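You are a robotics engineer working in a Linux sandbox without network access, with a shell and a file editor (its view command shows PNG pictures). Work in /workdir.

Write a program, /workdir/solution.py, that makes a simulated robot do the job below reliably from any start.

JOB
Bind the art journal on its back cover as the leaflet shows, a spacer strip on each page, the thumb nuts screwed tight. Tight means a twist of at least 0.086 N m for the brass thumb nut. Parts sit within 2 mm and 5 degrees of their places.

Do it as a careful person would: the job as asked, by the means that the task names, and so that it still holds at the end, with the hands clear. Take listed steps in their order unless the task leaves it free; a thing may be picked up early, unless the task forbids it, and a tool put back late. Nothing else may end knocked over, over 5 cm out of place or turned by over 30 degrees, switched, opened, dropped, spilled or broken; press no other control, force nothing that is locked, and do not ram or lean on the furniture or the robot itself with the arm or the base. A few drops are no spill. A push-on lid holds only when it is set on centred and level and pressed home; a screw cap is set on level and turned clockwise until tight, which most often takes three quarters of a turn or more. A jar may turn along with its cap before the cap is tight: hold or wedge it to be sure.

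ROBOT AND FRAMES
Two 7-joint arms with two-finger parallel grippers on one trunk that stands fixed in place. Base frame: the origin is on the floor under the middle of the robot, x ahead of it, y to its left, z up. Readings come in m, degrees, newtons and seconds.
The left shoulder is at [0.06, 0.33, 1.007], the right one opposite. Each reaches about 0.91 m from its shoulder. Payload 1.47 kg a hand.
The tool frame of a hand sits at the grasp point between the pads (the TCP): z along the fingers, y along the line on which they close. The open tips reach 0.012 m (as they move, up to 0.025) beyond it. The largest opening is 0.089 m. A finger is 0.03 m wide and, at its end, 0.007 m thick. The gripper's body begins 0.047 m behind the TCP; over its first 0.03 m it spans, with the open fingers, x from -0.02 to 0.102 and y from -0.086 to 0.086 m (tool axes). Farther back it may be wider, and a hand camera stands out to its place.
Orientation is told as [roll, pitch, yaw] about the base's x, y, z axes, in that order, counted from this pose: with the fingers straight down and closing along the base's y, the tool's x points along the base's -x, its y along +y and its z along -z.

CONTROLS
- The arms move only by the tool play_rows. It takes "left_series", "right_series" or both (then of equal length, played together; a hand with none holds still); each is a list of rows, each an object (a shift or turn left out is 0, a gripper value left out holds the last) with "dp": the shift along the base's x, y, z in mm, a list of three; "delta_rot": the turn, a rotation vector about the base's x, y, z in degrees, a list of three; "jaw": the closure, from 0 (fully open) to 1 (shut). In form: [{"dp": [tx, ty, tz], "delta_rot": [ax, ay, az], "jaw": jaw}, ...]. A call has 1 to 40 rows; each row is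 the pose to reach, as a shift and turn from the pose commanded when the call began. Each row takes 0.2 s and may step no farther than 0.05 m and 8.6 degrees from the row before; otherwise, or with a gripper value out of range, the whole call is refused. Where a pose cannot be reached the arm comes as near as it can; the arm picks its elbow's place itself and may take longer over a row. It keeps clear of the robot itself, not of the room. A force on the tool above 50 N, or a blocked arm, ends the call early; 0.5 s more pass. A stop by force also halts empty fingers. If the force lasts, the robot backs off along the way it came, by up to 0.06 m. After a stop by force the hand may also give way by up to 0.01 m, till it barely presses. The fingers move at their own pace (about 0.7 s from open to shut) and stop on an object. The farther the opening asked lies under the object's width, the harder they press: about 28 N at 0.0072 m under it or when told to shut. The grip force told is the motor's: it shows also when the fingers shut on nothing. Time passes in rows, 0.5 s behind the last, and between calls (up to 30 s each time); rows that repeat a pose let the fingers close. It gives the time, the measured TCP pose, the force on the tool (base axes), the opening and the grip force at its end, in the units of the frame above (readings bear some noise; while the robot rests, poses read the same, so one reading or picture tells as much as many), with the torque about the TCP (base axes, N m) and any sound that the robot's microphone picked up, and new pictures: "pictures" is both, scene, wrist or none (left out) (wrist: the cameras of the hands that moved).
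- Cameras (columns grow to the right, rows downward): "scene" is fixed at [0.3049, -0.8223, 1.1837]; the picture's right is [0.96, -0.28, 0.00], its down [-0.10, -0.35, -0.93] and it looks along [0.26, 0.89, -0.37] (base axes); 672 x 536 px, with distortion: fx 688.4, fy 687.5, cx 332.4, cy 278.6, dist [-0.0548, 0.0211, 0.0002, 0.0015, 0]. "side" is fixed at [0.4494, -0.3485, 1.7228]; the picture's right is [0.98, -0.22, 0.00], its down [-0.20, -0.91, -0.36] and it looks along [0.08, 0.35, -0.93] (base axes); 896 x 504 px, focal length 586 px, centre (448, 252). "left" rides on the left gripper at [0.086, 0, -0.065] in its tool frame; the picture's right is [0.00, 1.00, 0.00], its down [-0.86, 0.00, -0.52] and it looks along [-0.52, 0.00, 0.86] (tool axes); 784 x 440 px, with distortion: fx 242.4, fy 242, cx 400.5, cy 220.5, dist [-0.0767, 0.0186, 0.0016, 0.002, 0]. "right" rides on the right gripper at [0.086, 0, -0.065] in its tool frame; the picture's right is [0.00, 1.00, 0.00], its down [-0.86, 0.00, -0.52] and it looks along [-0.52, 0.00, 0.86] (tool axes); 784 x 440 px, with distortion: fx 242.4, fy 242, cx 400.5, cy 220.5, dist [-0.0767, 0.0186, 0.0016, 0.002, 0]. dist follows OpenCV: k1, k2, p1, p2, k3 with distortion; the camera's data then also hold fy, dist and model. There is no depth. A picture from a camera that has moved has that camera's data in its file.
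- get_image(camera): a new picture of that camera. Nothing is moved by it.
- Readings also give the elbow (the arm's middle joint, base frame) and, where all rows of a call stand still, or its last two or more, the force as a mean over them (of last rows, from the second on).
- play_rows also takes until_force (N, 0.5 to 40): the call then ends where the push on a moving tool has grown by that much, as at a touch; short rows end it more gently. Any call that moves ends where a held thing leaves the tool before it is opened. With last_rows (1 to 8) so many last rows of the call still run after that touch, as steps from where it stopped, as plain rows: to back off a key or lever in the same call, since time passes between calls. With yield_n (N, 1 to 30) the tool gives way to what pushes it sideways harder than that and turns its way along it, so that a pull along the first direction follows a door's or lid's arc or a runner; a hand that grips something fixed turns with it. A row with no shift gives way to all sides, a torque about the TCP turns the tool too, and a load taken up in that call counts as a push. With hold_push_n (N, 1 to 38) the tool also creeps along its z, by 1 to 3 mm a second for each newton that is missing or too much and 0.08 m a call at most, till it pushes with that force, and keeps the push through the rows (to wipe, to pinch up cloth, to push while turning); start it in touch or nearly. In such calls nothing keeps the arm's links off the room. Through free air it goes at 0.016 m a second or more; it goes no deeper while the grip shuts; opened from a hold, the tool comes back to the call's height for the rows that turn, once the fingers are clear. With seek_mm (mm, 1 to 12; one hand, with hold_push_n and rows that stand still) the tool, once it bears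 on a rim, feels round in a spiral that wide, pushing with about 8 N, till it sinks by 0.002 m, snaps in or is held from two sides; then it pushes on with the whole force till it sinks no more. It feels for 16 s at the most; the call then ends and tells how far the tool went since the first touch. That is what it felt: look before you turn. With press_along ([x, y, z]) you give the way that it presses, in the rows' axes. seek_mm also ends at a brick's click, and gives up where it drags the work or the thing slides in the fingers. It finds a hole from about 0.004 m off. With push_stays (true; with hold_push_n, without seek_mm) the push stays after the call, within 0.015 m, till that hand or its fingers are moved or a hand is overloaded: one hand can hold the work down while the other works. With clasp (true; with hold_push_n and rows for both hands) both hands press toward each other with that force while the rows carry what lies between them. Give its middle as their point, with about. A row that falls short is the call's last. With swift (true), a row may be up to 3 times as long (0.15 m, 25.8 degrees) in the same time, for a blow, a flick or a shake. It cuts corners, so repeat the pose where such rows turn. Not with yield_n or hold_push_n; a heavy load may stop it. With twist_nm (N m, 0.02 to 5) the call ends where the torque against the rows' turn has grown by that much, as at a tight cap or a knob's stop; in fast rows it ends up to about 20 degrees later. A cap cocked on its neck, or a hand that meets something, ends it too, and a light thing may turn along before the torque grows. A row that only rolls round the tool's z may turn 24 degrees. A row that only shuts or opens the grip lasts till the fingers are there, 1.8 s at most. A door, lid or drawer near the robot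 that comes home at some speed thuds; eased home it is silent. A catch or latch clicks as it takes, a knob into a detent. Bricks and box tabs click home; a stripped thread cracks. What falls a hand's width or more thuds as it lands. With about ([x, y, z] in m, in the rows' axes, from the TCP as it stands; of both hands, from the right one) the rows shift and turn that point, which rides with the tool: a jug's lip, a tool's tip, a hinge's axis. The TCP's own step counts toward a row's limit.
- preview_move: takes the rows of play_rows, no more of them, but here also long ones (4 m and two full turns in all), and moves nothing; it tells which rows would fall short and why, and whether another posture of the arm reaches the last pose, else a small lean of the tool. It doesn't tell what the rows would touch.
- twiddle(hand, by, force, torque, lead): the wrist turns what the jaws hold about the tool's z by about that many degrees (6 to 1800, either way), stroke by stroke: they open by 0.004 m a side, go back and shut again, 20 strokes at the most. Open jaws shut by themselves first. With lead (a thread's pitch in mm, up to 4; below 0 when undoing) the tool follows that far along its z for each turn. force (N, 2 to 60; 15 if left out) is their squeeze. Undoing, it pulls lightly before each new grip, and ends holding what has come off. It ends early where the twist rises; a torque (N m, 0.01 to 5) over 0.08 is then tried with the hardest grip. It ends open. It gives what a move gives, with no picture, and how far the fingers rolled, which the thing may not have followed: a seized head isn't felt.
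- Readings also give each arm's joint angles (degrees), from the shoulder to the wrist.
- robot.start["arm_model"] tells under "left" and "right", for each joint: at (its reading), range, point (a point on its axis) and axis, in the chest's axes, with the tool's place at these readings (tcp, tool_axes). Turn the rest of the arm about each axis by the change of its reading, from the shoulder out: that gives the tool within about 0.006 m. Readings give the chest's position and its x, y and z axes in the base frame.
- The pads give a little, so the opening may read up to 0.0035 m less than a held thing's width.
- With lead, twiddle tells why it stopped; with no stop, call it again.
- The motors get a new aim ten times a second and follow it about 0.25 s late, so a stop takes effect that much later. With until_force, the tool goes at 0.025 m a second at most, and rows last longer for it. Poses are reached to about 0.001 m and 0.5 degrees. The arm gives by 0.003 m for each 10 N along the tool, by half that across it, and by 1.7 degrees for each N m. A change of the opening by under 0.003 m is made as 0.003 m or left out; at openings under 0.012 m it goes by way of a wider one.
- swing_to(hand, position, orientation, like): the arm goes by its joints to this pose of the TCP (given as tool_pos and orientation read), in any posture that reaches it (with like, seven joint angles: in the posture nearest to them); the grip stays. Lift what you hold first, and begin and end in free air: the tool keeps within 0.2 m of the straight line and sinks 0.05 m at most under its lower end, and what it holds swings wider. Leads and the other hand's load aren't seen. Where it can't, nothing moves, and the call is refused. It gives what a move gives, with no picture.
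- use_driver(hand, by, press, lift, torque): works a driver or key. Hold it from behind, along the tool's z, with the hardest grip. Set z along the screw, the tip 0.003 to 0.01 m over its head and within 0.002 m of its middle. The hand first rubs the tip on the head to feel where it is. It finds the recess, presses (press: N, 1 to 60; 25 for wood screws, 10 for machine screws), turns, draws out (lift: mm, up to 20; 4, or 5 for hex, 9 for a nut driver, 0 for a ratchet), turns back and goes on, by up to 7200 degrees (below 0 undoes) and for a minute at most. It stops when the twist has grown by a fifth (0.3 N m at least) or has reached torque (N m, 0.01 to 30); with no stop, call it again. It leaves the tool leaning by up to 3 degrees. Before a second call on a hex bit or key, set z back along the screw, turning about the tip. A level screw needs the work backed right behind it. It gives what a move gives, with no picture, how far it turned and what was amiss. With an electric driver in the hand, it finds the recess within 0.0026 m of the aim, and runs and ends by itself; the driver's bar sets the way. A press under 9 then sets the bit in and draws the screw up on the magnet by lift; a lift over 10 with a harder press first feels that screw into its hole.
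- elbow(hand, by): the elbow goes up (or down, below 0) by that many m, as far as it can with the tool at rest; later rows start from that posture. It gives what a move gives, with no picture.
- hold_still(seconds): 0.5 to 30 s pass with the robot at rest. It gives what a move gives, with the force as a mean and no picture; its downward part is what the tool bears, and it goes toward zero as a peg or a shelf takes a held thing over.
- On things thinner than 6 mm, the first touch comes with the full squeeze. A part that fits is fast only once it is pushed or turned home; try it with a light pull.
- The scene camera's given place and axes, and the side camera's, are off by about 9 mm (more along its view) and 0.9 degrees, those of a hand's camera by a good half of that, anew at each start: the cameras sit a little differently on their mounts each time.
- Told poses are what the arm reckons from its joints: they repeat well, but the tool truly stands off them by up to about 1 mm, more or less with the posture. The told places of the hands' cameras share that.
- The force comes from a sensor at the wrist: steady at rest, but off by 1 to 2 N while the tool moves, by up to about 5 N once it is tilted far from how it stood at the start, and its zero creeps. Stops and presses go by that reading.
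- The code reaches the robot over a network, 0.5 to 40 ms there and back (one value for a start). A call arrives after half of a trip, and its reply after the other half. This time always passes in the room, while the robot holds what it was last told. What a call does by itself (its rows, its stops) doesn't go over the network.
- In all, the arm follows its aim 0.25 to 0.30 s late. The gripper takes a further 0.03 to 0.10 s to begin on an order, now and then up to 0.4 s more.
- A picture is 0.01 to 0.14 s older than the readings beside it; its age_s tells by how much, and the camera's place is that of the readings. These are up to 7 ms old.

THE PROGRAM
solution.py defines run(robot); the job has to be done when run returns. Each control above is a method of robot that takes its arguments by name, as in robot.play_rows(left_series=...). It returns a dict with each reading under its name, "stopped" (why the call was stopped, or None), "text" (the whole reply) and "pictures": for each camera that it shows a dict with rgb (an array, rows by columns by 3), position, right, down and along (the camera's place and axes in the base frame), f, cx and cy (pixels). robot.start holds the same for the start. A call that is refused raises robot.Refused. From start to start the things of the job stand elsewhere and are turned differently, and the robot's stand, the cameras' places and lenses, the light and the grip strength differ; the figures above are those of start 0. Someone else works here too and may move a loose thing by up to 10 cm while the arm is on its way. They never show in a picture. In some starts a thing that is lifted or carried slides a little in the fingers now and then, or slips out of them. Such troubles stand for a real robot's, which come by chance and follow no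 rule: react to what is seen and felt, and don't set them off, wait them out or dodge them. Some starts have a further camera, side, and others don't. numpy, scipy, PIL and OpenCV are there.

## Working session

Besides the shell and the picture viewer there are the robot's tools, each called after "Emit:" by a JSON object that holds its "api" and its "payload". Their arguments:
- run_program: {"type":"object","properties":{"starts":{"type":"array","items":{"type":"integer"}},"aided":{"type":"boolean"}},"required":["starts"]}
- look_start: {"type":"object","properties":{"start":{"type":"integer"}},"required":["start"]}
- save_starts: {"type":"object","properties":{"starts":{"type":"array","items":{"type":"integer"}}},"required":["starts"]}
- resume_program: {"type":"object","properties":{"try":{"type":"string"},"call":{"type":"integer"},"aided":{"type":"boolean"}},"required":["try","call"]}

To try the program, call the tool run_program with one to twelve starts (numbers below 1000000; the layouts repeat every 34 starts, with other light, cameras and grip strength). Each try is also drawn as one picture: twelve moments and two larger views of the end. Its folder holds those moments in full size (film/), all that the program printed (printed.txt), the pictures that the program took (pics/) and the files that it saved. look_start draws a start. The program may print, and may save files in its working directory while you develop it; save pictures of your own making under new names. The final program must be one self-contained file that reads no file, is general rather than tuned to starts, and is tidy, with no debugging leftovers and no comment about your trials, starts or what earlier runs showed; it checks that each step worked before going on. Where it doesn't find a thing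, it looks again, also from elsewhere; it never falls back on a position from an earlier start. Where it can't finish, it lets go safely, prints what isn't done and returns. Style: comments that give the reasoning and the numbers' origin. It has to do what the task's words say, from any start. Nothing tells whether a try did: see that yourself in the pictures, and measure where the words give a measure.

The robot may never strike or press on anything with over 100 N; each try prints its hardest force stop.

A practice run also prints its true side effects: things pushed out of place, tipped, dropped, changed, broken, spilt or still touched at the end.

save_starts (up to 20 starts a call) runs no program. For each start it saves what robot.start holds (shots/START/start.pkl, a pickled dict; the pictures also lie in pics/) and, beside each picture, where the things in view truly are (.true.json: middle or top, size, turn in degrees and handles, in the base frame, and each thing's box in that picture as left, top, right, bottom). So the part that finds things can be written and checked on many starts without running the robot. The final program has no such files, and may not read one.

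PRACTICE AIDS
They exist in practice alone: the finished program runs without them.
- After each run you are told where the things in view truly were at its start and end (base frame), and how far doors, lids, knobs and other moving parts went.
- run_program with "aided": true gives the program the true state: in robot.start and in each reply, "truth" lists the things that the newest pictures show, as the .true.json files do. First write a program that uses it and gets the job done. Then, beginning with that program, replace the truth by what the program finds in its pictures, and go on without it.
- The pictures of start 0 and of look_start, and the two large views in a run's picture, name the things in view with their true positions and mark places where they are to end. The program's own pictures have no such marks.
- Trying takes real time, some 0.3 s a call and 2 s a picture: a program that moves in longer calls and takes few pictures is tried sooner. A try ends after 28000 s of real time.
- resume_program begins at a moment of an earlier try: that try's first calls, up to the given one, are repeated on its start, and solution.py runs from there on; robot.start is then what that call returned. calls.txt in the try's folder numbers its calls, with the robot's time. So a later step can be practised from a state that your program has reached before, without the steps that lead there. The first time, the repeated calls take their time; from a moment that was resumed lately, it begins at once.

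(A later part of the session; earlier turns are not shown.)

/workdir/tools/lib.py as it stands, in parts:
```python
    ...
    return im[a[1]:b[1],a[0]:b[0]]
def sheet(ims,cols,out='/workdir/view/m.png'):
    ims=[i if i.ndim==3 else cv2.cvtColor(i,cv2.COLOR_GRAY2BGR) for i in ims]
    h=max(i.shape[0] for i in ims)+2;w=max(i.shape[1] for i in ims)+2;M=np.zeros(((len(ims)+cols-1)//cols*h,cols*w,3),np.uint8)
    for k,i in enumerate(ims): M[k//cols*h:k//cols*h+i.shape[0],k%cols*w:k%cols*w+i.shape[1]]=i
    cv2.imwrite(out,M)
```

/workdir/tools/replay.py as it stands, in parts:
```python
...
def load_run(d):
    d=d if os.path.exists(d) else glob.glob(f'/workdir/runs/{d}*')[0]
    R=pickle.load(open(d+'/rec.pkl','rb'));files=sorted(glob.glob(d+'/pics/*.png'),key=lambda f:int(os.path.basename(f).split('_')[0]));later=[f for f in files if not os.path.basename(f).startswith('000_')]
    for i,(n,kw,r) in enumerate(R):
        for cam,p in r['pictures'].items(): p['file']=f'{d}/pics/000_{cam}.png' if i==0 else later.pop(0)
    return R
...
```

Emit:
{"api": "run_program", "payload": {"starts": [0,5,22], "aided": true}}

```text
start 0: the program ran to its end; ended at 422 s after 350 calls; force stops 0; side effects: none; picture: runs/009_start0/film.png
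truly, at the start (base frame, m): blue page middle [0.542, 0.211, 0.76], turned -90.0 degrees; spacer strip middle [0.528, 0.051, 0.758], turned -90.0 degrees; yellow page middle [0.626, -0.261, 0.76], turned -90.0 degrees; spacer strip middle [0.528, -0.101, 0.758], turned -90.0 degrees; green page middle [0.71, 0.211, 0.76], turned -90.0 degrees; spacer strip middle [0.572, 0.051, 0.758], turned -90.0 degrees; pink page middle [0.626, 0.211, 0.76], turned -90.0 degrees; spacer strip middle [0.572, -0.101, 0.758], turned -90.0 degrees; front cover middle [0.71, -0.261, 0.758], turned -90.0 degrees; cream washer middle [0.542, -0.23, 0.758], turned -90.0 degrees; cream washer middle [0.542, -0.29, 0.758], turned -90.0 degrees; brass thumb nut middle [0.717, -0.012, 0.755], turned -136.0 degrees; brass thumb nut middle [0.572, -0.326, 0.755], turned 106.0 degrees; binding board middle [0.626, -0.025, 0.75], turned -90.0 degrees; back cover middle [0.648, -0.025, 0.776], turned -90.0 degrees; letter y block middle [0.591, -0.403, 0.762], turned -90.0 degrees
truly, at the end (base frame, m): blue page middle [0.648, -0.026, 0.763], turned -90.0 degrees; spacer strip middle [0.667, -0.025, 0.764], turned -90.0 degrees; yellow page middle [0.648, -0.025, 0.768], turned -90.0 degrees; spacer strip middle [0.667, -0.026, 0.769], turned -90.0 degrees; green page middle [0.713, 0.21, 0.76], turned -91.0 degrees; spacer strip middle [0.572, 0.051, 0.758], turned -90.0 degrees; pink page middle [0.626, 0.211, 0.76], turned -90.0 degrees; spacer strip middle [0.572, -0.101, 0.758], turned -90.0 degrees; front cover middle [0.71, -0.261, 0.758], turned -90.0 degrees; cream washer middle [0.542, -0.23, 0.758], turned -90.0 degrees; cream washer middle [0.542, -0.29, 0.758], turned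 -90.0 degrees; brass thumb nut middle [0.717, -0.012, 0.755], turned -136.0 degrees; brass thumb nut middle [0.572, -0.326, 0.755], turned 106.0 degrees; letter y block middle [0.591, -0.403, 0.762], turned -90.0 degrees; letter k block middle [0.591, -0.451, 0.762], turned -90.0 degrees; letter u block middle [0.591, -0.499, 0.762], turned -90.0 degrees
the green page did not go over the posts; trying again
the green page did not go over the posts; trying again
the green page did not go over the posts; trying again
the left arm was stopped: stopped in row 3 (left hand): the held thing left the tool; the commanded pose is now the measured one; trying again
Not done: the green page could not be put on

start 5: the program ran to its end; ended at 100 s after 65 calls; force stops 0; side effects: none; picture: runs/009_start5/film.png
truly, at the start (base frame, m): blue page middle [0.592, 0.111, 0.76], turned -90.0 degrees; spacer strip middle [0.578, -0.049, 0.758], turned -90.0 degrees; yellow page middle [0.676, -0.361, 0.76], turned -90.0 degrees; spacer strip middle [0.578, -0.201, 0.758], turned -90.0 degrees; green page middle [0.76, 0.111, 0.76], turned -90.0 degrees; spacer strip middle [0.622, -0.049, 0.758], turned -90.0 degrees; pink page middle [0.676, 0.111, 0.76], turned -90.0 degrees; spacer strip middle [0.622, -0.201, 0.758], turned -90.0 degrees; front cover middle [0.76, -0.361, 0.758], turned -90.0 degrees; cream washer middle [0.592, -0.33, 0.758], turned -90.0 degrees; cream washer middle [0.592, -0.39, 0.758], turned -90.0 degrees; brass thumb nut middle [0.547, -0.154, 0.746], turned -91.0 degrees; brass thumb nut middle [0.769, -0.147, 0.755], turned -82.0 degrees; letter y block middle [0.641, -0.503, 0.762], turned -90.0 degrees; letter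 k block middle [0.641, -0.551, 0.762], turned -90.0 degrees; letter e block middle [0.696, -0.503, 0.762], turned -90.0 degrees
truly, at the end (base frame, m): blue page middle [0.69, -0.125, 0.776], turned -90.0 degrees; spacer strip middle [0.578, -0.049, 0.758], turned -90.0 degrees; yellow page middle [0.676, -0.361, 0.76], turned -90.0 degrees; spacer strip middle [0.578, -0.201, 0.758], turned -90.0 degrees; green page middle [0.76, 0.111, 0.76], turned -90.0 degrees; spacer strip middle [0.622, -0.049, 0.758], turned -90.0 degrees; pink page middle [0.676, 0.111, 0.76], turned -90.0 degrees; spacer strip middle [0.622, -0.201, 0.758], turned -90.0 degrees; front cover middle [0.76, -0.361, 0.758], turned -90.0 degrees; cream washer middle [0.592, -0.33, 0.758], turned -90.0 degrees; cream washer middle [0.592, -0.39, 0.758], turned -90.0 degrees; brass thumb nut middle [0.547, -0.154, 0.746], turned -91.0 degrees; brass thumb nut middle [0.769, -0.147, 0.755], turned -82.0 degrees; letter y block middle [0.641, -0.503, 0.762], turned -90.0 degrees; letter k block middle [0.641, -0.551, 0.762], turned -90.0 degrees; letter e block middle [0.696, -0.503, 0.762], turned -90.0 degrees
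the right arm was stopped: stopped in row 7 (right hand): the held thing left the tool; the commanded pose is now the measured one; trying again
the book was not seen clearly; trying again
the book was not seen clearly; trying again
the book was not seen clearly; trying again
Not done: the blue page could not be put on

start 22: the program ran to its end; ended at 174 s after 131 calls; force stops 0; side effects: none; picture: runs/009_start22/film.png
truly, at the start (base frame, m): blue page middle [0.542, 0.311, 0.76], turned -90.0 degrees; spacer strip middle [0.528, 0.151, 0.758], turned -90.0 degrees; yellow page middle [0.626, -0.161, 0.76], turned -90.0 degrees; spacer strip middle [0.528, -0.001, 0.758], turned -90.0 degrees; green page middle [0.71, 0.311, 0.76], turned -90.0 degrees; spacer strip middle [0.572, 0.151, 0.758], turned -90.0 degrees; pink page middle [0.626, 0.311, 0.76], turned -90.0 degrees; spacer strip middle [0.572, -0.001, 0.758], turned -90.0 degrees; front cover middle [0.71, -0.161, 0.758], turned -90.0 degrees; cream washer middle [0.542, -0.13, 0.758], turned -90.0 degrees; cream washer middle [0.542, -0.19, 0.758], turned -90.0 degrees; brass thumb nut middle [0.611, 0.184, 0.755], turned -21.0 degrees; brass thumb nut middle [0.723, -0.01, 0.755], turned -10.0 degrees; letter y block middle [0.591, -0.303, 0.762], turned -90.0 degrees; back cover middle [0.648, 0.075, 0.776], turned -90.0 degrees; binding board middle [0.626, 0.075, 0.75], turned -90.0 degrees
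truly, at the end (base frame, m): blue page middle [0.648, 0.076, 0.763], turned -90.0 degrees; spacer strip middle [0.667, 0.076, 0.764], turned -90.0 degrees; yellow page middle [0.649, 0.076, 0.782], turned -90.0 degrees; spacer strip middle [0.528, -0.001, 0.758], turned -90.0 degrees; green page middle [0.71, 0.311, 0.76], turned -90.0 degrees; spacer strip middle [0.572, 0.151, 0.758], turned -90.0 degrees; pink page middle [0.626, 0.311, 0.76], turned -90.0 degrees; spacer strip middle [0.572, -0.001, 0.758], turned -90.0 degrees; front cover middle [0.71, -0.161, 0.758], turned -90.0 degrees; cream washer middle [0.542, -0.13, 0.758], turned -90.0 degrees; cream washer middle [0.542, -0.19, 0.758], turned -90.0 degrees; brass thumb nut middle [0.611, 0.184, 0.755], turned -21.0 degrees; brass thumb nut middle [0.723, -0.01, 0.755], turned -9.0 degrees; letter u block middle [0.591, -0.399, 0.762], turned -90.0 degrees; letter k block middle [0.591, -0.351, 0.762], turned -90.0 degrees; letter y block middle [0.591, -0.303, 0.762], turned -90.0 degrees
not seated? yellow page [-4.29528353e-05  2.10137061e-03  5.28870812e-03] [0.13613388 0.963833   0.33093104 0.40666342]
the book was not seen clearly; trying again
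the book was not seen clearly; trying again
the book was not seen clearly; trying again
the book was not seen clearly; trying again
Not done: the spacer strip could not be put on
```

```bash
cd /workdir; grep -n "END" runs/009_*/log.txt; awk '/== blue/{p=1} p' runs/009_start0/log.txt | cut -c1-200 | head -34; echo ...; grep -v '^  #' runs/009_start0/log.txt | awk '/== spacer/{p=1} p' | cut -c1-190 | head -60
```

```text
runs/009_start0/log.txt:397:END cpu 23 wall 608
runs/009_start22/log.txt:152:END cpu 12 wall 234
runs/009_start5/log.txt:77:END cpu 9 wall 125
== blue page (541.6 211.2 757.8) yaw -90.0 tip (0.0 0.0) left roll 0 pitch 0 off 0 h0 facing 0 cpu 9 wall 67
  #38 t59 l n23  (647.9 -24.2 825.6) F(0.0 0.1 0.2) Tz0.00 w89.0  
  #40 pic 13 left
    fit back cover 1 (647.8 -25.3 757.6) yaw -90.0 tip (-0.2 0.0) sup (0.79 0.84 0.69 0.96) b-0.02  TRUE (648 -25) z (757 795) yaw -90.0 tilt 0
  #41 t61 l n1  (647.3 -24.1 831.9) F(0.0 0.4 0.0) Tz0.00 w89.0  
  #42 t64 l n7  (542.1 210.5 832.3) F(0.4 -0.1 0.1) Tz0.01 w68.8  
  #44 pic 14 left
    fit blue page 1 (542.0 210.4 758.5) yaw -90.0 tip (0.1 0.0) sup (0.98 0.96 0.89 0.95) b0.01  TRUE (542 211) z (757 762) yaw -90.0 tilt 0
  #45 t67 l n2  (541.3 211.0 796.0) F(0.3 0.0 0.1) Tz0.01 w68.8  
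  #47 pic 15 left
    fit blue page 2 (541.9 210.4 758.5) yaw -90.0 tip (0.0 0.0) sup (0.87 0.96 0.90 0.95) b-0.02  TRUE (542 211) z (757 762) yaw -90.0 tilt 0
  #48 t70 l n7 until=5 (541.6 210.4 778.2) F(0.1 0.0 0.2) Tz0.00 w68.8  
  #49 t71 l n2  (541.5 210.5 778.2) F(0.2 0.1 0.3) Tz0.00 w54.7  
  #50 t73 l n4  (541.7 210.1 838.6) F(0.1 -0.2 0.5) Tz0.01 w54.7  
  #51 t75 l n7  (648.4 -24.4 837.7) F(-0.1 0.3 -0.6) Tz0.00 w54.7  
  #53 pic 16 left
    fit blue page 1 (648.0 -24.6 818.7) yaw -90.0 tip (0.1 -0.4) sup (0.98 0.97 0.80 0.95) b-0.00  TRUE (648 -24) z (817 823) yaw -90.0 tilt 1
    hold change (-0.3 -0.4 0.1) yaw -0.0 tip (-0.0 -0.7) vs grip (-0.2 -0.4 -0.0) yaw -0.0 tip (-0.0 -0.7) seat (648.3 -25.3 761.5) yaw -90.0 tip (0.0 0.0)
  #54 t77 l n2  (648.1 -25.5 819.0) F(0.1 0.0 0.0) Tz0.01 w54.7  
  #55 t79 l n8 until=3 (648.4 -25.9 811.2) F(0.3 0.0 0.2) Tz0.01 w54.7  
  #56 t81 l n13 until=7 (648.9 -25.7 807.2) F(-0.1 0.0 0.6) Tz0.00 w54.7 STOP stopped in row 6 (left hand): the force on the tool changed by as much as w 
  #57 t82 l n12 until=7 (649.7 -25.6 807.5) F(-0.5 0.3 1.7) Tz0.00 w54.7 STOP stopped in row 5 (left hand): the force on the tool changed by as much as w 
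  #58 t84 l n12 until=7 (649.2 -25.4 805.9) F(-0.1 0.1 0.1) Tz-0.01 w54.7 STOP stopped in row 5 (left hand): the force on the tool changed by as much as w 
  #59 t85 l n2  (649.1 -25.4 806.3) F(0.5 -0.1 0.3) Tz0.00 w66.9  
  #60 t86 l n2  (648.1 -25.6 833.9) F(0.4 0.1 0.2) Tz0.00 w66.9  
  #61 t87 l n1  (649.6 -24.6 833.5) F(-0.1 0.1 0.0) Tz0.00 w89.0  
  #63 pic 17 left
    fit blue page 1 (647.7 -25.9 762.1) yaw -90.1 tip (0.3 0.1) sup (1.00 0.87 0.82 0.96) b0.07  TRUE (648 -25) z (760 765) yaw -90.0 tilt 0
== spacer strip (527.9 50.6 757.5) yaw -89.9 tip (0.0 0.0) left roll 0 pitch 0 off 0 h0 facing 0 cpu 10 wall 124
  #64 t89 l n1  (666.5 -25.1 826.4) F(0.3 -0.3 -0.3) Tz0.00 w89.0  
  #66 pic 18 left
    fit blue page 1 (648.0 -25.6 761.7) yaw -90.1 tip (0.1 -0.0) sup (0.95 0.99 0.84 0.97) b0.02  TRUE (648 -25) z (760 765) yaw -90.0 tilt 0
  #67 t91 l n1  (666.3 -25.0 838.4) F(0.2 0.6 0.3) Tz0.00 w89.0  
  #68 t93 l n4  (529.0 50.0 838.8) F(0.3 0.0 0.2) Tz0.00 w28.8  
...
== spacer strip (527.9 50.6 757.5) yaw -89.9 tip (0.0 0.0) left roll 0 pitch 0 off 0 h0 facing 0 cpu 10 wall 124
    fit blue page 1 (648.0 -25.6 761.7) yaw -90.1 tip (0.1 -0.0) sup (0.95 0.99 0.84 0.97) b0.02  TRUE (648 -25) z (760 765) yaw -90.0 tilt 0
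    fit spacer strip 1 (528.1 49.9 758.9) yaw -90.0 tip (-0.0 -0.0) sup (0.97 0.72 1.00 0.89) b0.01  TRUE (528 51) z (757 760) yaw -90.0 tilt 0
    fit spacer strip 2 (528.0 50.0 758.9) yaw -90.0 tip (-0.0 -0.0) sup (0.84 0.65 1.00 0.89) b-0.01  TRUE (528 51) z (757 760) yaw -90.0 tilt 0
    fit spacer strip 1 (665.8 -25.1 814.3) yaw -90.5 tip (-0.1 0.0) sup (0.81 0.75 0.91 0.95) b0.06  TRUE (666 -25) z (813 817) yaw -90.0 tilt 0
    hold change (-0.3 -0.3 -0.8) yaw -0.2 tip (-0.0 0.1) vs grip (-0.5 -0.3 -1.3) yaw -0.2 tip (-0.0 0.1) seat (666.5 -25.6 763.8) yaw -90.1 tip (0.0 0.0)
    fit spacer strip 1 (666.2 -25.2 765.2) yaw -89.9 tip (-0.4 0.3) sup (0.92 0.80 0.39 0.98) b0.14  TRUE (666 -25) z (762 765) yaw -90.0 tilt 0
== yellow page (625.9 -260.1 758.5) yaw -89.8 tip (0.0 0.0) right roll 0 pitch 0 off 0 h0 facing -180 cpu 11 wall 164
    fit spacer strip 1 (666.2 -25.2 763.0) yaw -89.9 tip (-0.1 0.0) sup (0.71 0.97 0.99 1.00) b0.05  TRUE (666 -25) z (762 765) yaw -90.0 tilt 0
    fit yellow page 1 (625.9 -261.6 757.6) yaw -89.9 tip (-0.1 -0.1) sup (0.98 1.00 1.00 1.00) b0.01  TRUE (626 -261) z (757 762) yaw -90.0 tilt 0
    fit yellow page 2 (625.9 -261.7 757.2) yaw -89.9 tip (-0.1 -0.1) sup (0.99 1.00 1.00 1.00) b0.08  TRUE (626 -261) z (757 762) yaw -90.0 tilt 0
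    fit yellow page 1 (647.5 -25.1 818.9) yaw 90.1 tip (0.0 0.6) sup (0.95 0.99 0.97 1.00) b0.02  TRUE (648 -25) z (818 825) yaw -90.0 tilt 1
    hold change (0.4 0.3 0.2) yaw 0.1 tip (0.1 0.7) vs grip (0.4 0.3 0.5) yaw 0.1 tip (0.1 0.7) seat (647.7 -25.3 766.8) yaw -89.9 tip (0.0 0.0)
    fit yellow page 1 (647.4 -24.8 765.7) yaw -90.2 tip (-0.1 0.2) sup (0.93 1.00 1.00 1.00) b0.04  TRUE (648 -25) z (765 771) yaw -90.0 tilt 0
== spacer strip (527.6 -101.5 758.3) yaw -89.8 tip (0.0 0.0) right roll 0 pitch 0 off 0 h0 facing -180 cpu 12 wall 210
    fit yellow page 1 (647.5 -25.0 765.7) yaw -90.2 tip (-0.1 0.1) sup (0.88 1.00 1.00 1.00) b0.01  TRUE (648 -25) z (765 771) yaw -90.0 tilt 0
    fit spacer strip 1 (528.1 -101.0 757.3) yaw -89.9 tip (-0.1 -0.0) sup (1.00 0.92 0.94 1.00) b0.01  TRUE (528 -101) z (757 760) yaw -90.0 tilt 0
    fit spacer strip 2 (528.1 -101.1 757.3) yaw -89.9 tip (-0.0 -0.0) sup (1.00 0.88 0.83 1.00) b0.01  TRUE (528 -101) z (757 760) yaw -90.0 tilt 0
    fit spacer strip 1 (665.6 -25.9 815.7) yaw 89.8 tip (0.3 -0.1) sup (0.96 0.99 1.00 0.85) b0.01  TRUE (666 -25) z (815 819) yaw -90.0 tilt 0
    hold change (-0.7 0.0 0.0) yaw 0.1 tip (0.2 0.0) vs grip (-1.0 0.0 0.1) yaw 0.1 tip (0.2 0.0) seat (666.0 -25.1 769.1) yaw -90.2 tip (0.0 0.0)
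    fit spacer strip 1 (666.3 -25.4 769.4) yaw -89.8 tip (-1.5 0.2) sup (0.66 0.90 0.96 1.00) b-0.09  TRUE (666 -25) z (768 771) yaw -90.0 tilt 0
== green page (710.7 211.0 758.1) yaw -90.0 tip (0.0 0.0) left roll 0 pitch 0 off -20 h10 facing 0 cpu 13 wall 258
    fit spacer strip 1 (665.5 -31.9 775.4) yaw -90.0 tip (-0.4 -0.0) sup (0.41 0.52 0.48 0.91) b-0.05  TRUE (666 -25) z (768 771) yaw -90.0 tilt 0
    fit green page 1 (709.9 210.6 758.7) yaw -90.0 tip (0.0 0.0) sup (0.98 0.95 1.00 0.98) b0.01  TRUE (710 211) z (757 762) yaw -90.0 tilt 0
    fit green page 2 (709.9 210.6 758.6) yaw -90.0 tip (0.1 -0.0) sup (0.98 0.96 1.00 0.98) b0.03  TRUE (710 211) z (757 762) yaw -90.0 tilt 0
    fit green page 1 (646.9 -31.6 818.9) yaw -90.0 tip (0.0 0.4) sup (0.99 0.99 1.00 1.00) b-0.01  TRUE (647 -31) z (817 823) yaw -90.0 tilt 1
    hold change (-0.0 0.1 -0.1) yaw -0.2 tip (0.1 0.6) vs grip (-0.5 0.1 0.3) yaw -0.2 tip (0.1 0.6) seat (647.0 -31.9 772.1) yaw -90.0 tip (0.0 0.0)
    fit green page 1 (646.6 -31.2 818.8) yaw -90.0 tip (-0.1 0.0) sup (0.99 0.99 1.00 1.00) b0.00  TRUE (647 -31) z (817 823) yaw -90.0 tilt 0
    hold change (-0.1 -0.6 0.0) yaw 0.0 tip (0.0 0.1) vs grip (-0.6 -0.5 0.3) yaw -0.2 tip (0.2 0.7) seat (647.0 -31.9 772.1) yaw -90.0 tip (0.0 0.0)
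    fit green page 1 (647.4 -32.1 818.7) yaw -90.0 tip (-0.1 0.3) sup (0.99 0.99 1.00 1.00) b-0.01  TRUE (647 -32) z (817 823) yaw -90.0 tilt 0
    hold change (0.3 0.4 -0.1) yaw -0.0 tip (-0.1 0.1) vs grip (-0.4 -0.1 0.3) yaw -0.2 tip (0.1 0.9) seat (647.0 -31.9 772.1) yaw -90.0 tip (0.0 0.0)
    fit green page 1 (646.5 -31.6 818.9) yaw -90.0 tip (0.3 -0.3) sup (0.99 1.00 1.00 1.00) b0.02  TRUE (647 -31) z (817 823) yaw -90.0 tilt 0
    hold change (-0.1 -0.3 0.3) yaw 0.0 tip (0.1 -0.0) vs grip (-0.4 -0.4 0.5) yaw -0.2 tip (0.2 0.8) seat (647.0 -31.9 772.1) yaw -90.0 tip (0.0 0.0)
    fit green page 1 (647.6 -32.3 819.4) yaw -90.0 tip (0.1 0.2) sup (0.99 0.99 1.00 1.00) b-0.00  TRUE (648 -32) z (818 823) yaw -90.0 tilt 0
    hold change (0.1 0.3 0.0) yaw 0.0 tip (-0.1 0.0) vs grip (-0.4 -0.1 0.6) yaw -0.2 tip (0.1 0.9) seat (647.0 -31.9 772.1) yaw -90.0 tip (0.0 0.0)
    fit green page 1 (646.7 -31.7 818.8) yaw -90.0 tip (0.1 0.1) sup (0.99 0.99 1.00 0.99) b-0.02  TRUE (647 -31) z (817 823) yaw -90.0 tilt 0
    hold change (-0.1 -0.4 -0.2) yaw 0.0 tip (0.0 -0.0) vs grip (-0.4 -0.5 0.4) yaw -0.2 tip (0.1 0.8) seat (647.0 -31.9 772.1) yaw -90.0 tip (0.0 0.0)
    fit green page 1 (647.3 -31.7 818.9) yaw -90.0 tip (-0.5 -0.2) sup (0.99 1.00 1.00 0.99) b0.03  TRUE (647 -31) z (817 823) yaw -90.0 tilt 1
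    hold change (-0.1 0.0 0.4) yaw -0.0 tip (-0.0 0.0) vs grip (-0.6 -0.4 0.8) yaw -0.2 tip (0.1 0.8) seat (647.0 -31.9 772.1) yaw -90.0 tip (0.0 0.0)
    fit green page 1 (646.8 -31.8 819.2) yaw -89.9 tip (0.1 0.0) sup (0.99 1.00 1.00 1.00) b-0.02  TRUE (647 -31) z (818 823) yaw -90.0 tilt 0
    hold change (-0.0 -0.1 -0.1) yaw 0.0 tip (0.1 -0.0) vs grip (-0.6 -0.5 0.7) yaw -0.1 tip (0.2 0.8) seat (647.0 -31.9 772.1) yaw -90.0 tip (0.0 0.0)
!! SETBACK the green page did not go over the posts
== green page (709.9 210.6 758.6) yaw -90.0 tip (0.0 0.0) left roll 0 pitch 0 off -20 h10 facing 0 cpu 16 wall 367
    fit spacer strip 1 (665.9 -33.0 775.5) yaw -89.9 tip (-0.4 -0.0) sup (0.53 0.44 0.53 0.92) b-0.04  TRUE (667 -25) z (768 771) yaw -90.0 tilt 0
    fit green page 1 (709.9 211.6 758.6) yaw -89.9 tip (0.1 0.0) sup (0.98 0.96 1.00 0.92) b0.01  TRUE (710 212) z (757 762) yaw -90.0 tilt 0
    fit green page 2 (709.8 211.6 758.8) yaw -89.9 tip (0.1 -0.0) sup (0.97 0.97 0.96 0.94) b-0.00  TRUE (710 212) z (757 762) yaw -90.0 tilt 0
    fit green page 1 (647.1 -32.9 818.2) yaw -90.2 tip (-0.1 -0.9) sup (0.99 1.00 1.00 1.00) b0.04  TRUE (647 -32) z (816 823) yaw -90.0 tilt 1
    hold change (0.1 -0.5 -0.5) yaw -0.1 tip (-0.0 -0.9) vs grip (-0.3 -0.5 -0.1) yaw -0.1 tip (-0.0 -0.9) seat (647.4 -33.1 772.1) yaw -89.9 tip (0.0 0.0)
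    fit green page 1 (647.4 -32.6 818.7) yaw -89.8 tip (-0.4 -0.0) sup (0.99 1.00 1.00 1.00) b0.04  TRUE (648 -32) z (817 823) yaw -90.0 tilt 0
    hold change (0.0 -0.0 0.5) yaw 0.1 tip (-0.0 -0.2) vs grip (-0.3 -0.5 0.4) yaw -0.1 tip (-0.1 -1.1) seat (647.4 -33.1 772.1) yaw -89.9 tip (0.0 0.0)
    fit green page 1 (647.5 -32.9 819.0) yaw -89.8 tip (-0.1 -0.2) sup (0.99 1.00 1.00 0.99) b-0.02  TRUE (648 -32) z (817 823) yaw -90.0 tilt 0
    hold change (-0.1 0.2 -0.2) yaw 0.0 tip (0.1 -0.1) vs grip (-0.4 -0.3 0.2) yaw -0.0 tip (0.0 -1.2) seat (647.4 -33.1 772.1) yaw -89.9 tip (0.0 0.0)
    fit green page 1 (647.1 -33.8 819.3) yaw -89.9 tip (0.1 0.0) sup (0.94 1.00 1.00 1.00) b0.02  TRUE (647 -33) z (818 823) yaw -90.0 tilt 0
    hold change (-0.0 -0.1 0.2) yaw -0.0 tip (-0.1 0.0) vs grip (-0.4 -0.4 0.4) yaw -0.1 tip (-0.0 -1.2) seat (647.4 -33.1 772.1) yaw -89.9 tip (0.0 0.0)
    fit green page 1 (647.3 -33.4 818.9) yaw -89.8 tip (0.0 -0.0) sup (0.99 1.00 1.00 0.99) b-0.01  TRUE (647 -33) z (817 823) yaw -90.0 tilt 0
    hold change (0.0 0.0 -0.1) yaw 0.0 tip (0.1 -0.1) vs grip (-0.4 -0.4 0.3) yaw -0.0 tip (0.0 -1.2) seat (647.4 -33.1 772.1) yaw -89.9 tip (0.0 0.0)
    fit green page 1 (647.6 -33.1 818.5) yaw -89.8 tip (0.0 -0.1) sup (0.99 0.99 1.00 1.00) b-0.01  TRUE (648 -33) z (817 822) yaw -90.0 tilt 0
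    hold change (0.1 0.1 -0.1) yaw -0.0 tip (0.0 0.0) vs grip (-0.3 -0.2 0.2) yaw -0.0 tip (0.1 -1.2) seat (647.4 -33.1 772.1) yaw -89.9 tip (0.0 0.0)
    fit green page 1 (647.4 -33.3 818.9) yaw -89.8 tip (0.0 -0.0) sup (0.99 0.99 1.00 1.00) b0.01  TRUE (647 -33) z (817 823) yaw -90.0 tilt 0
    hold change (-0.1 0.1 0.2) yaw -0.0 tip (-0.0 0.0) vs grip (-0.4 -0.1 0.4) yaw -0.0 tip (0.0 -1.1) seat (647.4 -33.1 772.1) yaw -89.9 tip (0.0 0.0)
```

```bash
cd /workdir; awk '/== blue/{p=1} p' runs/009_start5/log.txt | cut -c1-170 | head -30; echo; tail -22 runs/009_start0/log.txt | cut -c1-170; echo;  grep -A1 -E "until=(3|7)" runs/009_start22/log.txt | cut -c1-110; grep -E "until=7" runs/009_start0/log.txt | cut -c1-90; cat runs/009_start5/printed.txt | tail -5 | cut -c1-300
```

```text
== blue page (592.4 110.2 756.9) yaw -90.2 tip (0.0 0.0) right roll 0 pitch 0 off 0 h0 facing -180 cpu 9 wall 70
  #38 t64 l n23  (389.8 389.5 1006.5) F(0.1 -0.4 0.1) Tz0.01 w88.7  
  #39 t65 l n1  (390.0 389.6 1006.5) F(-0.1 -0.1 0.1) Tz0.00 w88.7  
  #40 t68 r n12  (698.2 -126.1 826.4) F(0.5 0.1 0.3) Tz-0.01 w88.7  
  #42 pic 13 right
    fit back cover 1 (698.0 -126.2 757.2) yaw -89.9 tip (-0.1 0.1) sup (0.86 0.94 0.93 0.99) b-0.00  TRUE (698 -125) z (757 795) yaw -90.0 tilt 0
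  #43 t70 r n1  (697.3 -126.0 831.5) F(0.0 0.0 -0.1) Tz0.00 w88.7  
  #44 t72 r n7  (593.0 109.4 832.0) F(0.7 -0.4 -0.2) Tz0.01 w68.7  
  #46 pic 14 right
    fit blue page 1 (591.7 110.3 757.8) yaw -89.9 tip (-0.1 0.0) sup (0.97 0.99 0.99 0.98) b0.01  TRUE (592 111) z (757 762) yaw -90.0 tilt 0
  #47 t74 r n2  (591.8 109.5 794.9) F(0.1 0.3 0.0) Tz0.00 w68.7  
  #49 pic 15 right
    fit blue page 2 (591.8 110.3 758.0) yaw -89.9 tip (-0.1 0.1) sup (0.98 0.99 0.84 0.98) b-0.02  TRUE (592 111) z (757 762) yaw -90.0 tilt 0
  #50 t77 r n6 until=5 (592.2 110.4 778.1) F(0.0 0.1 0.0) Tz-0.01 w68.7  
  #51 t78 r n2  (592.1 110.5 778.0) F(0.1 0.2 0.1) Tz-0.01 w55.1  
  #52 t80 r n4  (591.3 111.5 838.1) F(0.1 0.2 -0.1) Tz0.00 w55.1  
  #53 t82 r n7  (698.3 -125.2 837.9) F(0.1 0.4 0.3) Tz-0.01 w5.5 STOP stopped in row 7 (right hand): the held thing left the tool; the commanded  
!! SETBACK the right arm was stopped: stopped in row 7 (right hand): the held thing left the tool; the commanded pose is now the measured one
  #54 t84 r n2  (698.4 -125.6 838.0) F(0.1 0.0 0.2) Tz-0.01 w67.3  
== blue page (698.3 -125.3 817.9) yaw 90.1 tip (-0.0 -0.1) right roll 0 pitch 0 off 0 h0 facing 0 cpu 9 wall 107
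  #55 t89 r n23  (698.5 -125.6 832.6) F(0.3 0.1 0.1) Tz-0.01 w88.7  
  #57 pic 16 right
!! SETBACK the book was not seen clearly
== blue page (698.3 -125.3 817.9) yaw 90.1 tip (-0.0 -0.1) right roll 0 pitch 0 off 0 h0 facing 0 cpu 9 wall 114
  #58 t91 r n1  (698.7 -126.6 825.4) F(0.3 0.2 0.2) Tz-0.01 w88.7  
  #60 pic 17 right
!! SETBACK the book was not seen clearly
== blue page (698.3 -125.3 817.9) yaw 90.1 tip (-0.0 -0.1) right roll 0 pitch 0 off 0 h0 facing 0 cpu 9 wall 117
  #61 t93 r n1  (698.6 -126.6 825.3) F(0.3 0.3 0.1) Tz-0.01 w88.7  
  #63 pic 18 right

  #333 t401 l n2  (707.5 230.6 778.4) F(0.1 0.0 0.5) Tz0.01 w66.9  
== green page (708.6 211.5 758.4) yaw -89.8 tip (0.0 0.0) left roll 4 pitch 0 off -10 h9 facing 0 cpu 23 wall 584
  #334 t402 l n4  (706.9 231.2 833.5) F(0.5 0.5 0.6) Tz0.02 w66.9  
  #335 t405 l n7  (648.7 -21.1 835.0) F(0.0 0.2 0.6) Tz0.00 w89.0  
  #337 pic 66 left
    fit spacer strip 1 (666.1 -33.5 776.6) yaw -89.8 tip (-0.3 -0.0) sup (0.51 0.40 0.54 0.92) b0.02  TRUE (667 -26) z (768 771) yaw -90.0 tilt 0
  #338 t408 l n7  (708.7 221.9 833.9) F(0.3 -0.6 0.4) Tz0.01 w68.8  
  #340 pic 67 left
    fit green page 1 (707.6 209.8 758.6) yaw -89.9 tip (0.0 -0.0) sup (0.98 0.93 1.00 0.97) b0.01  TRUE (708 210) z (757 762) yaw -90.0 tilt 0
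  #341 t411 l n2  (707.0 221.1 796.5) F(0.4 0.2 0.7) Tz0.00 w68.8  
  #343 pic 68 left
    fit green page 2 (707.6 209.8 758.7) yaw -89.9 tip (0.1 0.0) sup (0.98 0.95 0.97 0.98) b-0.00  TRUE (708 210) z (757 762) yaw -90.0 tilt 0
  #344 t414 l n7 until=5 (707.4 220.3 778.2) F(0.4 0.2 0.6) Tz0.00 w68.8  
  #345 t415 l n2  (707.9 220.5 779.7) F(-0.5 0.2 2.9) Tz0.00 w55.0  
  #346 t416 l n5  (706.4 221.1 800.8) F(0.2 0.3 0.4) Tz-0.02 w0.0 STOP stopped in row 3 (left hand): the held thing left the tool; the commanded p 
!! SETBACK the left arm was stopped: stopped in row 3 (left hand): the held thing left the tool; the commanded pose is now the measured one
  #347 t418 l n2  (706.3 221.0 800.7) F(0.5 -0.1 0.4) Tz0.00 w67.2  
!! SETBACK the green page could not be put on
  #348 t419 l n3  (706.2 221.3 833.9) F(0.2 0.0 0.5) Tz0.01 w67.2  
  #349 t422 l n10  (390.1 390.0 1006.9) F(0.3 0.2 0.3) Tz0.00 w89.0  
  #350 t422 l n1  (390.2 390.0 1007.2) F(0.3 0.1 0.6) Tz0.00 w89.0  
END cpu 23 wall 608

  #55 t78 l n8 until=3 (648.3 75.7 811.0) F(0.0 0.3 0.3) Tz-0.01 w55.3  
  #56 t80 l n13 until=7 (648.6 75.8 806.5) F(-0.1 0.2 0.1) Tz-0.01 w54.7 STOP stopped in row 7 (left hand): th
  #57 t82 l n11 until=7 (648.5 75.1 805.6) F(-0.3 0.1 0.4) Tz-0.01 w54.7 STOP stopped in row 5 (left hand): th
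  #58 t84 l n11 until=7 (648.0 76.0 784.9) F(0.1 0.2 0.1) Tz0.00 w54.7  
  #59 t86 l n2  (648.0 76.0 785.0) F(0.0 0.3 0.2) Tz-0.01 w67.2  
--
  #81 t108 l n8 until=3 (667.1 74.8 813.8) F(0.1 0.1 0.4) Tz0.00 w14.8  
  #82 t110 l n12 until=7 (667.0 75.6 789.8) F(0.0 0.2 0.0) Tz-0.01 w14.8  
  #83 t112 l n2  (667.0 75.6 789.8) F(0.0 0.2 0.1) Tz-0.01 w27.2  
--
  #107 t144 r n9 until=3 (648.5 74.5 809.5) F(-0.3 -0.4 -0.3) Tz-0.01 w54.7  
  #108 t146 r n10 until=7 (649.7 74.7 805.9) F(-0.5 -0.7 0.7) Tz0.01 w54.7 STOP stopped in row 7 (right hand):
  #109 t147 r n8 until=7 (649.5 74.7 805.9) F(-0.5 -0.5 0.6) Tz0.00 w54.7 STOP stopped in row 5 (right hand): 
  #110 t149 r n8 until=7 (649.1 74.6 806.0) F(-0.2 -0.2 1.0) Tz0.01 w54.7 STOP stopped in row 5 (right hand): 
  #111 t150 r n2  (649.1 74.6 806.0) F(0.0 0.0 -0.1) Tz0.00 w67.2  
  #56 t81 l n13 until=7 (648.9 -25.7 807.2) F(-0.1 0.0 0.6) Tz0.00 w54.7 STOP stopped in r
  #57 t82 l n12 until=7 (649.7 -25.6 807.5) F(-0.5 0.3 1.7) Tz0.00 w54.7 STOP stopped in r
  #58 t84 l n12 until=7 (649.2 -25.4 805.9) F(-0.1 0.1 0.1) Tz-0.01 w54.7 STOP stopped in 
  #82 t111 l n13 until=7 (666.4 -25.8 789.6) F(0.4 0.0 0.3) Tz0.01 w14.7  
  #108 t147 r n10 until=7 (647.5 -25.3 790.1) F(0.1 0.2 -0.6) Tz0.01 w54.7  
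  #132 t170 r n10 until=7 (666.6 -23.7 809.5) F(-0.4 -0.2 0.8) Tz0.01 w14.7 STOP stopped i
  #133 t172 r n8 until=7 (666.4 -23.6 809.7) F(-0.8 -0.8 1.1) Tz0.02 w14.7 STOP stopped in
  #134 t174 r n8 until=7 (666.2 -24.3 808.1) F(-0.5 0.3 -0.1) Tz0.00 w14.7 STOP stopped in
the right arm was stopped: stopped in row 7 (right hand): the held thing left the tool; the commanded pose is now the measured one; trying again
the book was not seen clearly; trying again
the book was not seen clearly; trying again
the book was not seen clearly; trying again
Not done: the blue page could not be put on
```

```bash
cd /workdir; cat > tools/pics.py <<'E'
"""pics.py RUN:N RUN:N ... [-c x0,y0,x1,y1] [-s scale] [-k cols]  -> view/m.png ; N = 'pic N' of the log"""
import sys,glob,os,cv2,numpy as np
a=sys.argv[1:];o={'-c':'200,40,600,380','-s':'1.2','-k':'2'};items=[]
while a:
    x=a.pop(0)
    if x in o: o[x]=a.pop(0)
    else: items.append(x)
x0,y0,x1,y1=map(int,o['-c'].split(','));ims=[]
for it in items:
    r,ns=it.split(':');d=glob.glob(f'/workdir/runs/{r.replace("s","_start")}')[0]
    F=[f for f in sorted(glob.glob(d+'/pics/*.png'),key=lambda f:int(os.path.basename(f).split('_')[0])) if not os.path.basename(f).startswith('000_')]
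    for n in ns.split(','):
        im=cv2.imread(F[int(n)-1])[y0:y1,x0:x1];im=(255*(im/255.)**.75).astype(np.uint8)
        im=cv2.resize(im,None,fx=float(o['-s']),fy=float(o['-s']),interpolation=cv2.INTER_CUBIC);cv2.putText(im,f'{r}:{n}',(3,12),0,.45,(255,255,255));ims.append(im)
k=int(o['-k']);ims+=[ims[0]*0]*(-len(ims)%k)
cv2.imwrite('/workdir/view/m.png',np.vstack([np.hstack(ims[i:i+k]) for i in range(0,len(ims),k)]))
E
grep -B1 "fit spacer strip 1 (665.5" runs/009_start0/log.txt | head -1; grep -n "pic" runs/009_start22/log.txt | tail -6;  python3 tools/pics.py 009s5:16 009s22:27 009s0:33 009s0:18 -c 250,60,560,340 -s 1.6
```

```text
  #144 pic 33 left
114:  #105 pic 26 right
125:  #115 pic 27 right
131:  #120 pic 28 left
136:  #123 pic 29 left
141:  #126 pic 30 left
146:  #129 pic 31 left
```

View /workdir/view/m.png

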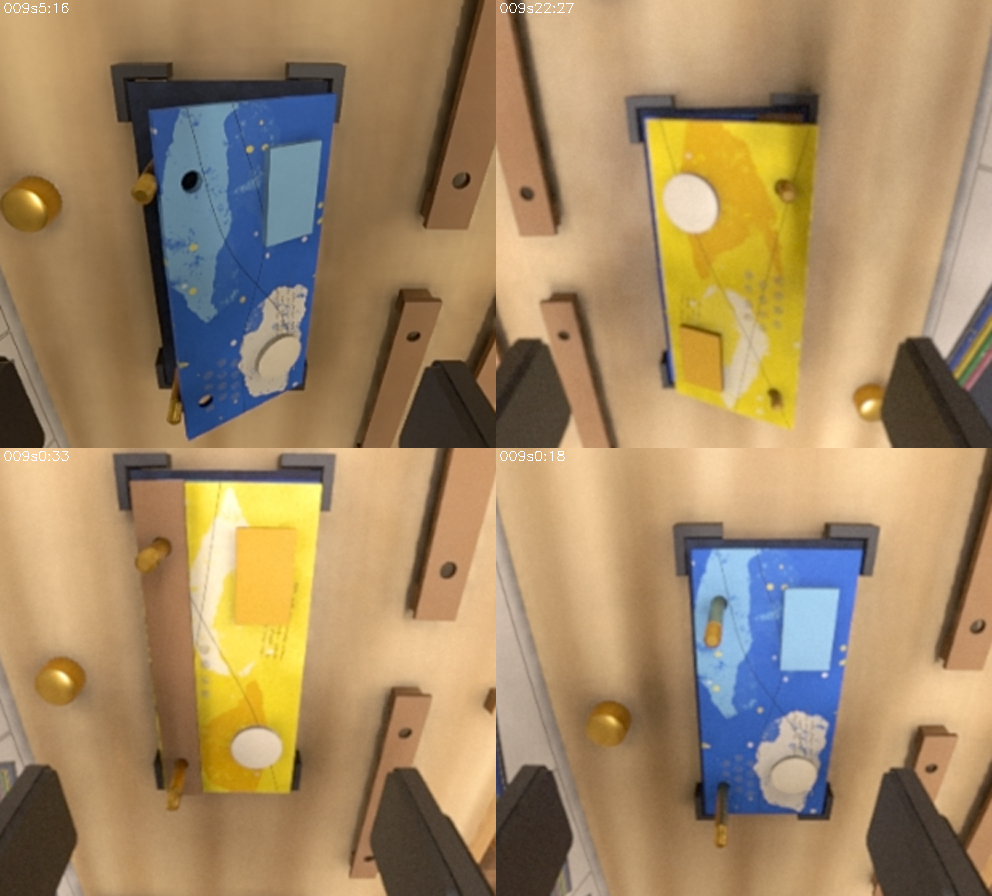

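```bash
cd /workdir; for s in 0 5 22; do echo s$s; grep -A1 "until=5" runs/009_start$s/log.txt | grep -v "^--" | cut -c1-100 | paste - - | awk '{print $1,$6,$7,$8,"->",$(NF-7),$(NF-6),$(NF-5),$(NF-4),$(NF-3),$(NF-2),$NF}'; done; python3 - <<'E'
import sys;sys.path.insert(0,'/workdir/tools')
from replay import *
R=load_run('009_start0')
for i in(344,345,346): print(R[i][1],'\n',R[i][2]['text'][:700],'\n')
R=load_run('009_start5');print(R[53][2]['text'][:400]); print([t for t in R[57][2]['truth'] if 'blue' in t['name']])
E
python3 tools/pics.py 009s0:68,35 -c 150,60,650,440 -s 1
```

```text
s0
#48 (541.6 210.4 778.2) -> (541.5 210.5 778.2) F(0.2 0.1 0.3) w54.7
#74 (527.3 49.7 781.9) -> (527.4 49.8 781.9) F(-0.1 0.0 0.0) w15.4
#100 (626.0 -261.6 776.4) -> (625.8 -261.6 776.4) F(-0.2 0.3 0.1) w54.7
#124 (528.5 -100.7 779.8) -> (528.5 -100.8 779.7) F(-0.3 0.0 -0.2) w14.7
#152 (710.1 230.1 777.5) -> (710.2 230.1 777.7) F(0.2 0.0 -0.1) w55.0
#216 (709.3 231.2 777.8) -> (709.2 231.2 777.8) F(0.0 0.1 0.3) w54.7
#280 (708.4 231.4 778.5) -> (708.3 231.5 778.5) F(0.2 0.2 0.3) w55.0
#344 (707.4 220.3 778.2) -> (707.9 220.5 779.7) F(-0.5 0.2 2.9) w55.0
s5
#50 (592.2 110.4 778.1) -> (592.1 110.5 778.0) F(0.1 0.2 0.1) w55.1
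s22
#48 (541.8 311.8 777.7) -> (542.6 311.2 777.7) F(0.1 -0.1 0.0) w55.3
#74 (528.2 150.6 780.3) -> (528.2 150.6 780.3) F(-0.1 0.3 0.1) w15.1
#100 (626.2 -163.0 776.1) -> (626.2 -163.0 776.2) F(0.0 -0.1 -0.3) w54.7
{'left_series': [{'dp': [np.float64(0.016231734231486605), np.float64(-0.016571445556973208), np.float64(-2.6046719705270505)], 'delta_rot': [np.float64(-0.004763540073175767), np.float64(0.0023721575700070413), np.float64(2.3982004572887274e-05)]}, {'dp': [np.float64(0.03246346846297321), np.float64(-0.03314289111397417), np.float64(-5.209343941054101)], 'delta_rot': [np.float64(-0.009527076868481754), np.float64(0.00474432172425119), np.float64(4.796347397919603e-05)]}, {'dp': [np.float64(0.048695202694459816), np.float64(-0.04971433667094738), np.float64(-7.814015911581151)], 'delta_rot': [np.float64(-0.014290610385952033), np.float64(0.007116492462710233), np.float64(7.194440776106877e-05)]}, {'dp': [np.float64(0.06492693692605744), np.float64(-0.06628578222792059), np.float64(-10.418687882108312)], 'delta_rot': [np.float64(-0.01905414062559039), np.float64(0.0094886697853538), np.float64(9.592480544561283e-05)]}, {'dp': [np.float64(0.08115867115754405), np.float64(-0.0828572277848938), np.float64(-13.023359852635362)], 'delta_rot': [np.float64(-0.023817667587402603), np.float64(0.011860853692152397), np.float64(0.00011990466657265498)]}, {'dp': [np.float64(0.09739040538903065), np.float64(-0.09942867334189476), np.float64(-15.628031823162413)], 'delta_rot': [np.float64(-0.02858119127138758), np.float64(0.01423304418307564), np.float64(0.0001438839906693203)]}, {'dp': [np.float64(0.11362213962051726), np.float64(-0.11600011889886797), np.float64(-18.232703793689463)], 'delta_rot': [np.float64(-0.03334471167755066), np.float64(0.016605241258095805), np.float64(0.0001678627773008123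)]}], 'until_force': 5} 
 time: 414.1
left_tool_pos: [0.7074, 0.2203, 0.7782]
left_orientation: [-0.1, 3.8, 90.0]
left_wrist_force: [0.4, 0.2, 0.6]
left_wrist_torque: [-0.02, 0.05, 0.0]
left_gripper_width: 0.0688
left_gripper_force: 0.2
left_joint angles: [5.8, 48.7, 3.9, 77.2, 1.0, 53.5, -82.3]
left_elbow: [0.313, 0.301, 1.161]
right_tool_pos: [0.3899, -0.3897, 1.0073]
right_orientation: [0.0, 0.1, -90.1]
right_wrist_force: [0.1, -0.4, 0.0]
right_wrist_torque: [0.07, 0.02, 0.01]
right_gripper_width: 0.089
right_gripper_force: 0.0
right_joint angles: [76.9, -70.0, -53.0, 131.3, -50.0, 101.5, -50.8]
right_elbow: [0.041, -0.597, 1.1372]
left joints allow a turn about the tool's z of: [110.0, -280.0]
chest position: [-0 

{'left_series': [{'dp': [np.float64(0.0), np.float64(0.0), np.float64(0.0)], 'delta_rot': [np.float64(0.0), np.float64(0.0), np.float64(0.0)], 'jaw': 1.0}, {'dp': [np.float64(0.0), np.float64(0.0), np.float64(0.0)], 'delta_rot': [np.float64(0.0), np.float64(0.0), np.float64(0.0)]}]} 
 time: 415.2
left_tool_pos: [0.7079, 0.2205, 0.7797]
left_orientation: [-0.2, 4.2, 90.0]
left_wrist_force: [-0.5, 0.2, 2.9]
left_mean force: [-0.31, 0.24, 2.11]
left_wrist_torque: [0.0, 0.01, 0.0]
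left_gripper_width: 0.055
left_gripper_force: 27.5
left_joint angles: [5.5, 48.6, 4.1, 77.2, 1.2, 53.5, -82.6]
left_elbow: [0.313, 0.302, 1.1619]
right_tool_pos: [0.3898, -0.3897, 1.0073]
right_orientation: [0.0, 0.1, -90.1]
right_wrist_force: [-0.3, -0.4, 0.2]
right_mean force: [-0.08, -0.39, 0.01]
right_wrist_torque: [0.05, -0.04, 0.01]
right_gripper_width: 0.089
right_gripper_force: 0.1
right_joint angles: [76.9, -70.0, -53.0, 131.3, -50.0, 101.5, -50.8]
right_elbow: [0.041, -0.597, 1.1372]
left  

{'left_series': [{'dp': [np.float64(0.0), np.float64(0.0), np.float64(12.126104354445166)], 'delta_rot': [np.float64(2.5413443750838672e-14), np.float64(8.094712899983949e-15), np.float64(-3.0773720562490944e-15)]}, {'dp': [np.float64(0.0), np.float64(0.0), np.float64(24.252208708890333)], 'delta_rot': [np.float64(2.5413443750838672e-14), np.float64(8.094712899983949e-15), np.float64(-3.0773720562490944e-15)]}, {'dp': [np.float64(0.0), np.float64(0.0), np.float64(36.37831306333539)], 'delta_rot': [np.float64(2.5413443750838672e-14), np.float64(8.094712899983949e-15), np.float64(-3.0773720562490944e-15)]}, {'dp': [np.float64(0.0), np.float64(0.0), np.float64(48.50441741778055)], 'delta_rot': [np.float64(2.5413443750838672e-14), np.float64(8.094712899983949e-15), np.float64(-3.0773720562490944e-15)]}, {'dp': [np.float64(0.0), np.float64(0.0), np.float64(60.63052177222572)], 'delta_rot': [np.float64(2.5413443750838672e-14), np.float64(8.094712899983949e-15), np.float64(-3.0773720562490944e-15)]}]} 
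 time: 416.2
left_tool_pos: [0.7064, 0.2211, 0.8008]
left_orientation: [0.3, 3.9, 90.1]
left_wrist_force: [0.2, 0.3, 0.4]
left_wrist_torque: [-0.04, 0.05, -0.02]
left_gripper_width: 0.0
left_gripper_force: 22.6
left_joint angles: [5.5, 46.8, 4.2, 76.5, 1.0, 56.5, -82.1]
left_elbow: [0.3078, 0.3019, 1.1691]
right_tool_pos: [0.3899, -0.3897, 1.0073]
right_orientation: [0.0, 0.1, -90.1]
right_wrist_force: [-0.4, -0.2, 0.2]
right_wrist_torque: [0.04, -0.05, 0.0]
right_gripper_width: 0.089
right_gripper_force: 0.1
right_joint angles: [76.9, -70.0, -53.0, 131.3, -50.0, 101.5, -50.8]
right_elbow: [0.041, -0.597, 1.1372]
left joints allow a turn about the tool's z of: [110.0, -280.0]
chest position:  

time: 82.3
left_tool_pos: [0.3901, 0.3896, 1.0064]
left_orientation: [0.3, 0.0, 90.0]
left_wrist_force: [0.1, 0.1, -0.1]
left_wrist_torque: [-0.01, 0.01, 0.0]
left_gripper_width: 0.0887
left_gripper_force: 0.1
left_joint angles: [57.6, -49.4, -49.6, 133.7, -35.4, 84.8, -66.0]
left_elbow: [-0.014, 0.52, 1.224]
right_tool_pos: [0.6983, -0.1252, 0.8379]
right_orientation: [0.1, 0.0, -89.9]
right_wris
[{'name': 'blue page', 'centre': [0.69, -0.125, 0.776], 'size': [0.12, 0.055, 0.005], 'yaw': -90.0, 'tilt': 32, 'foot_top_z': [0.76, 0.793]}]
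```

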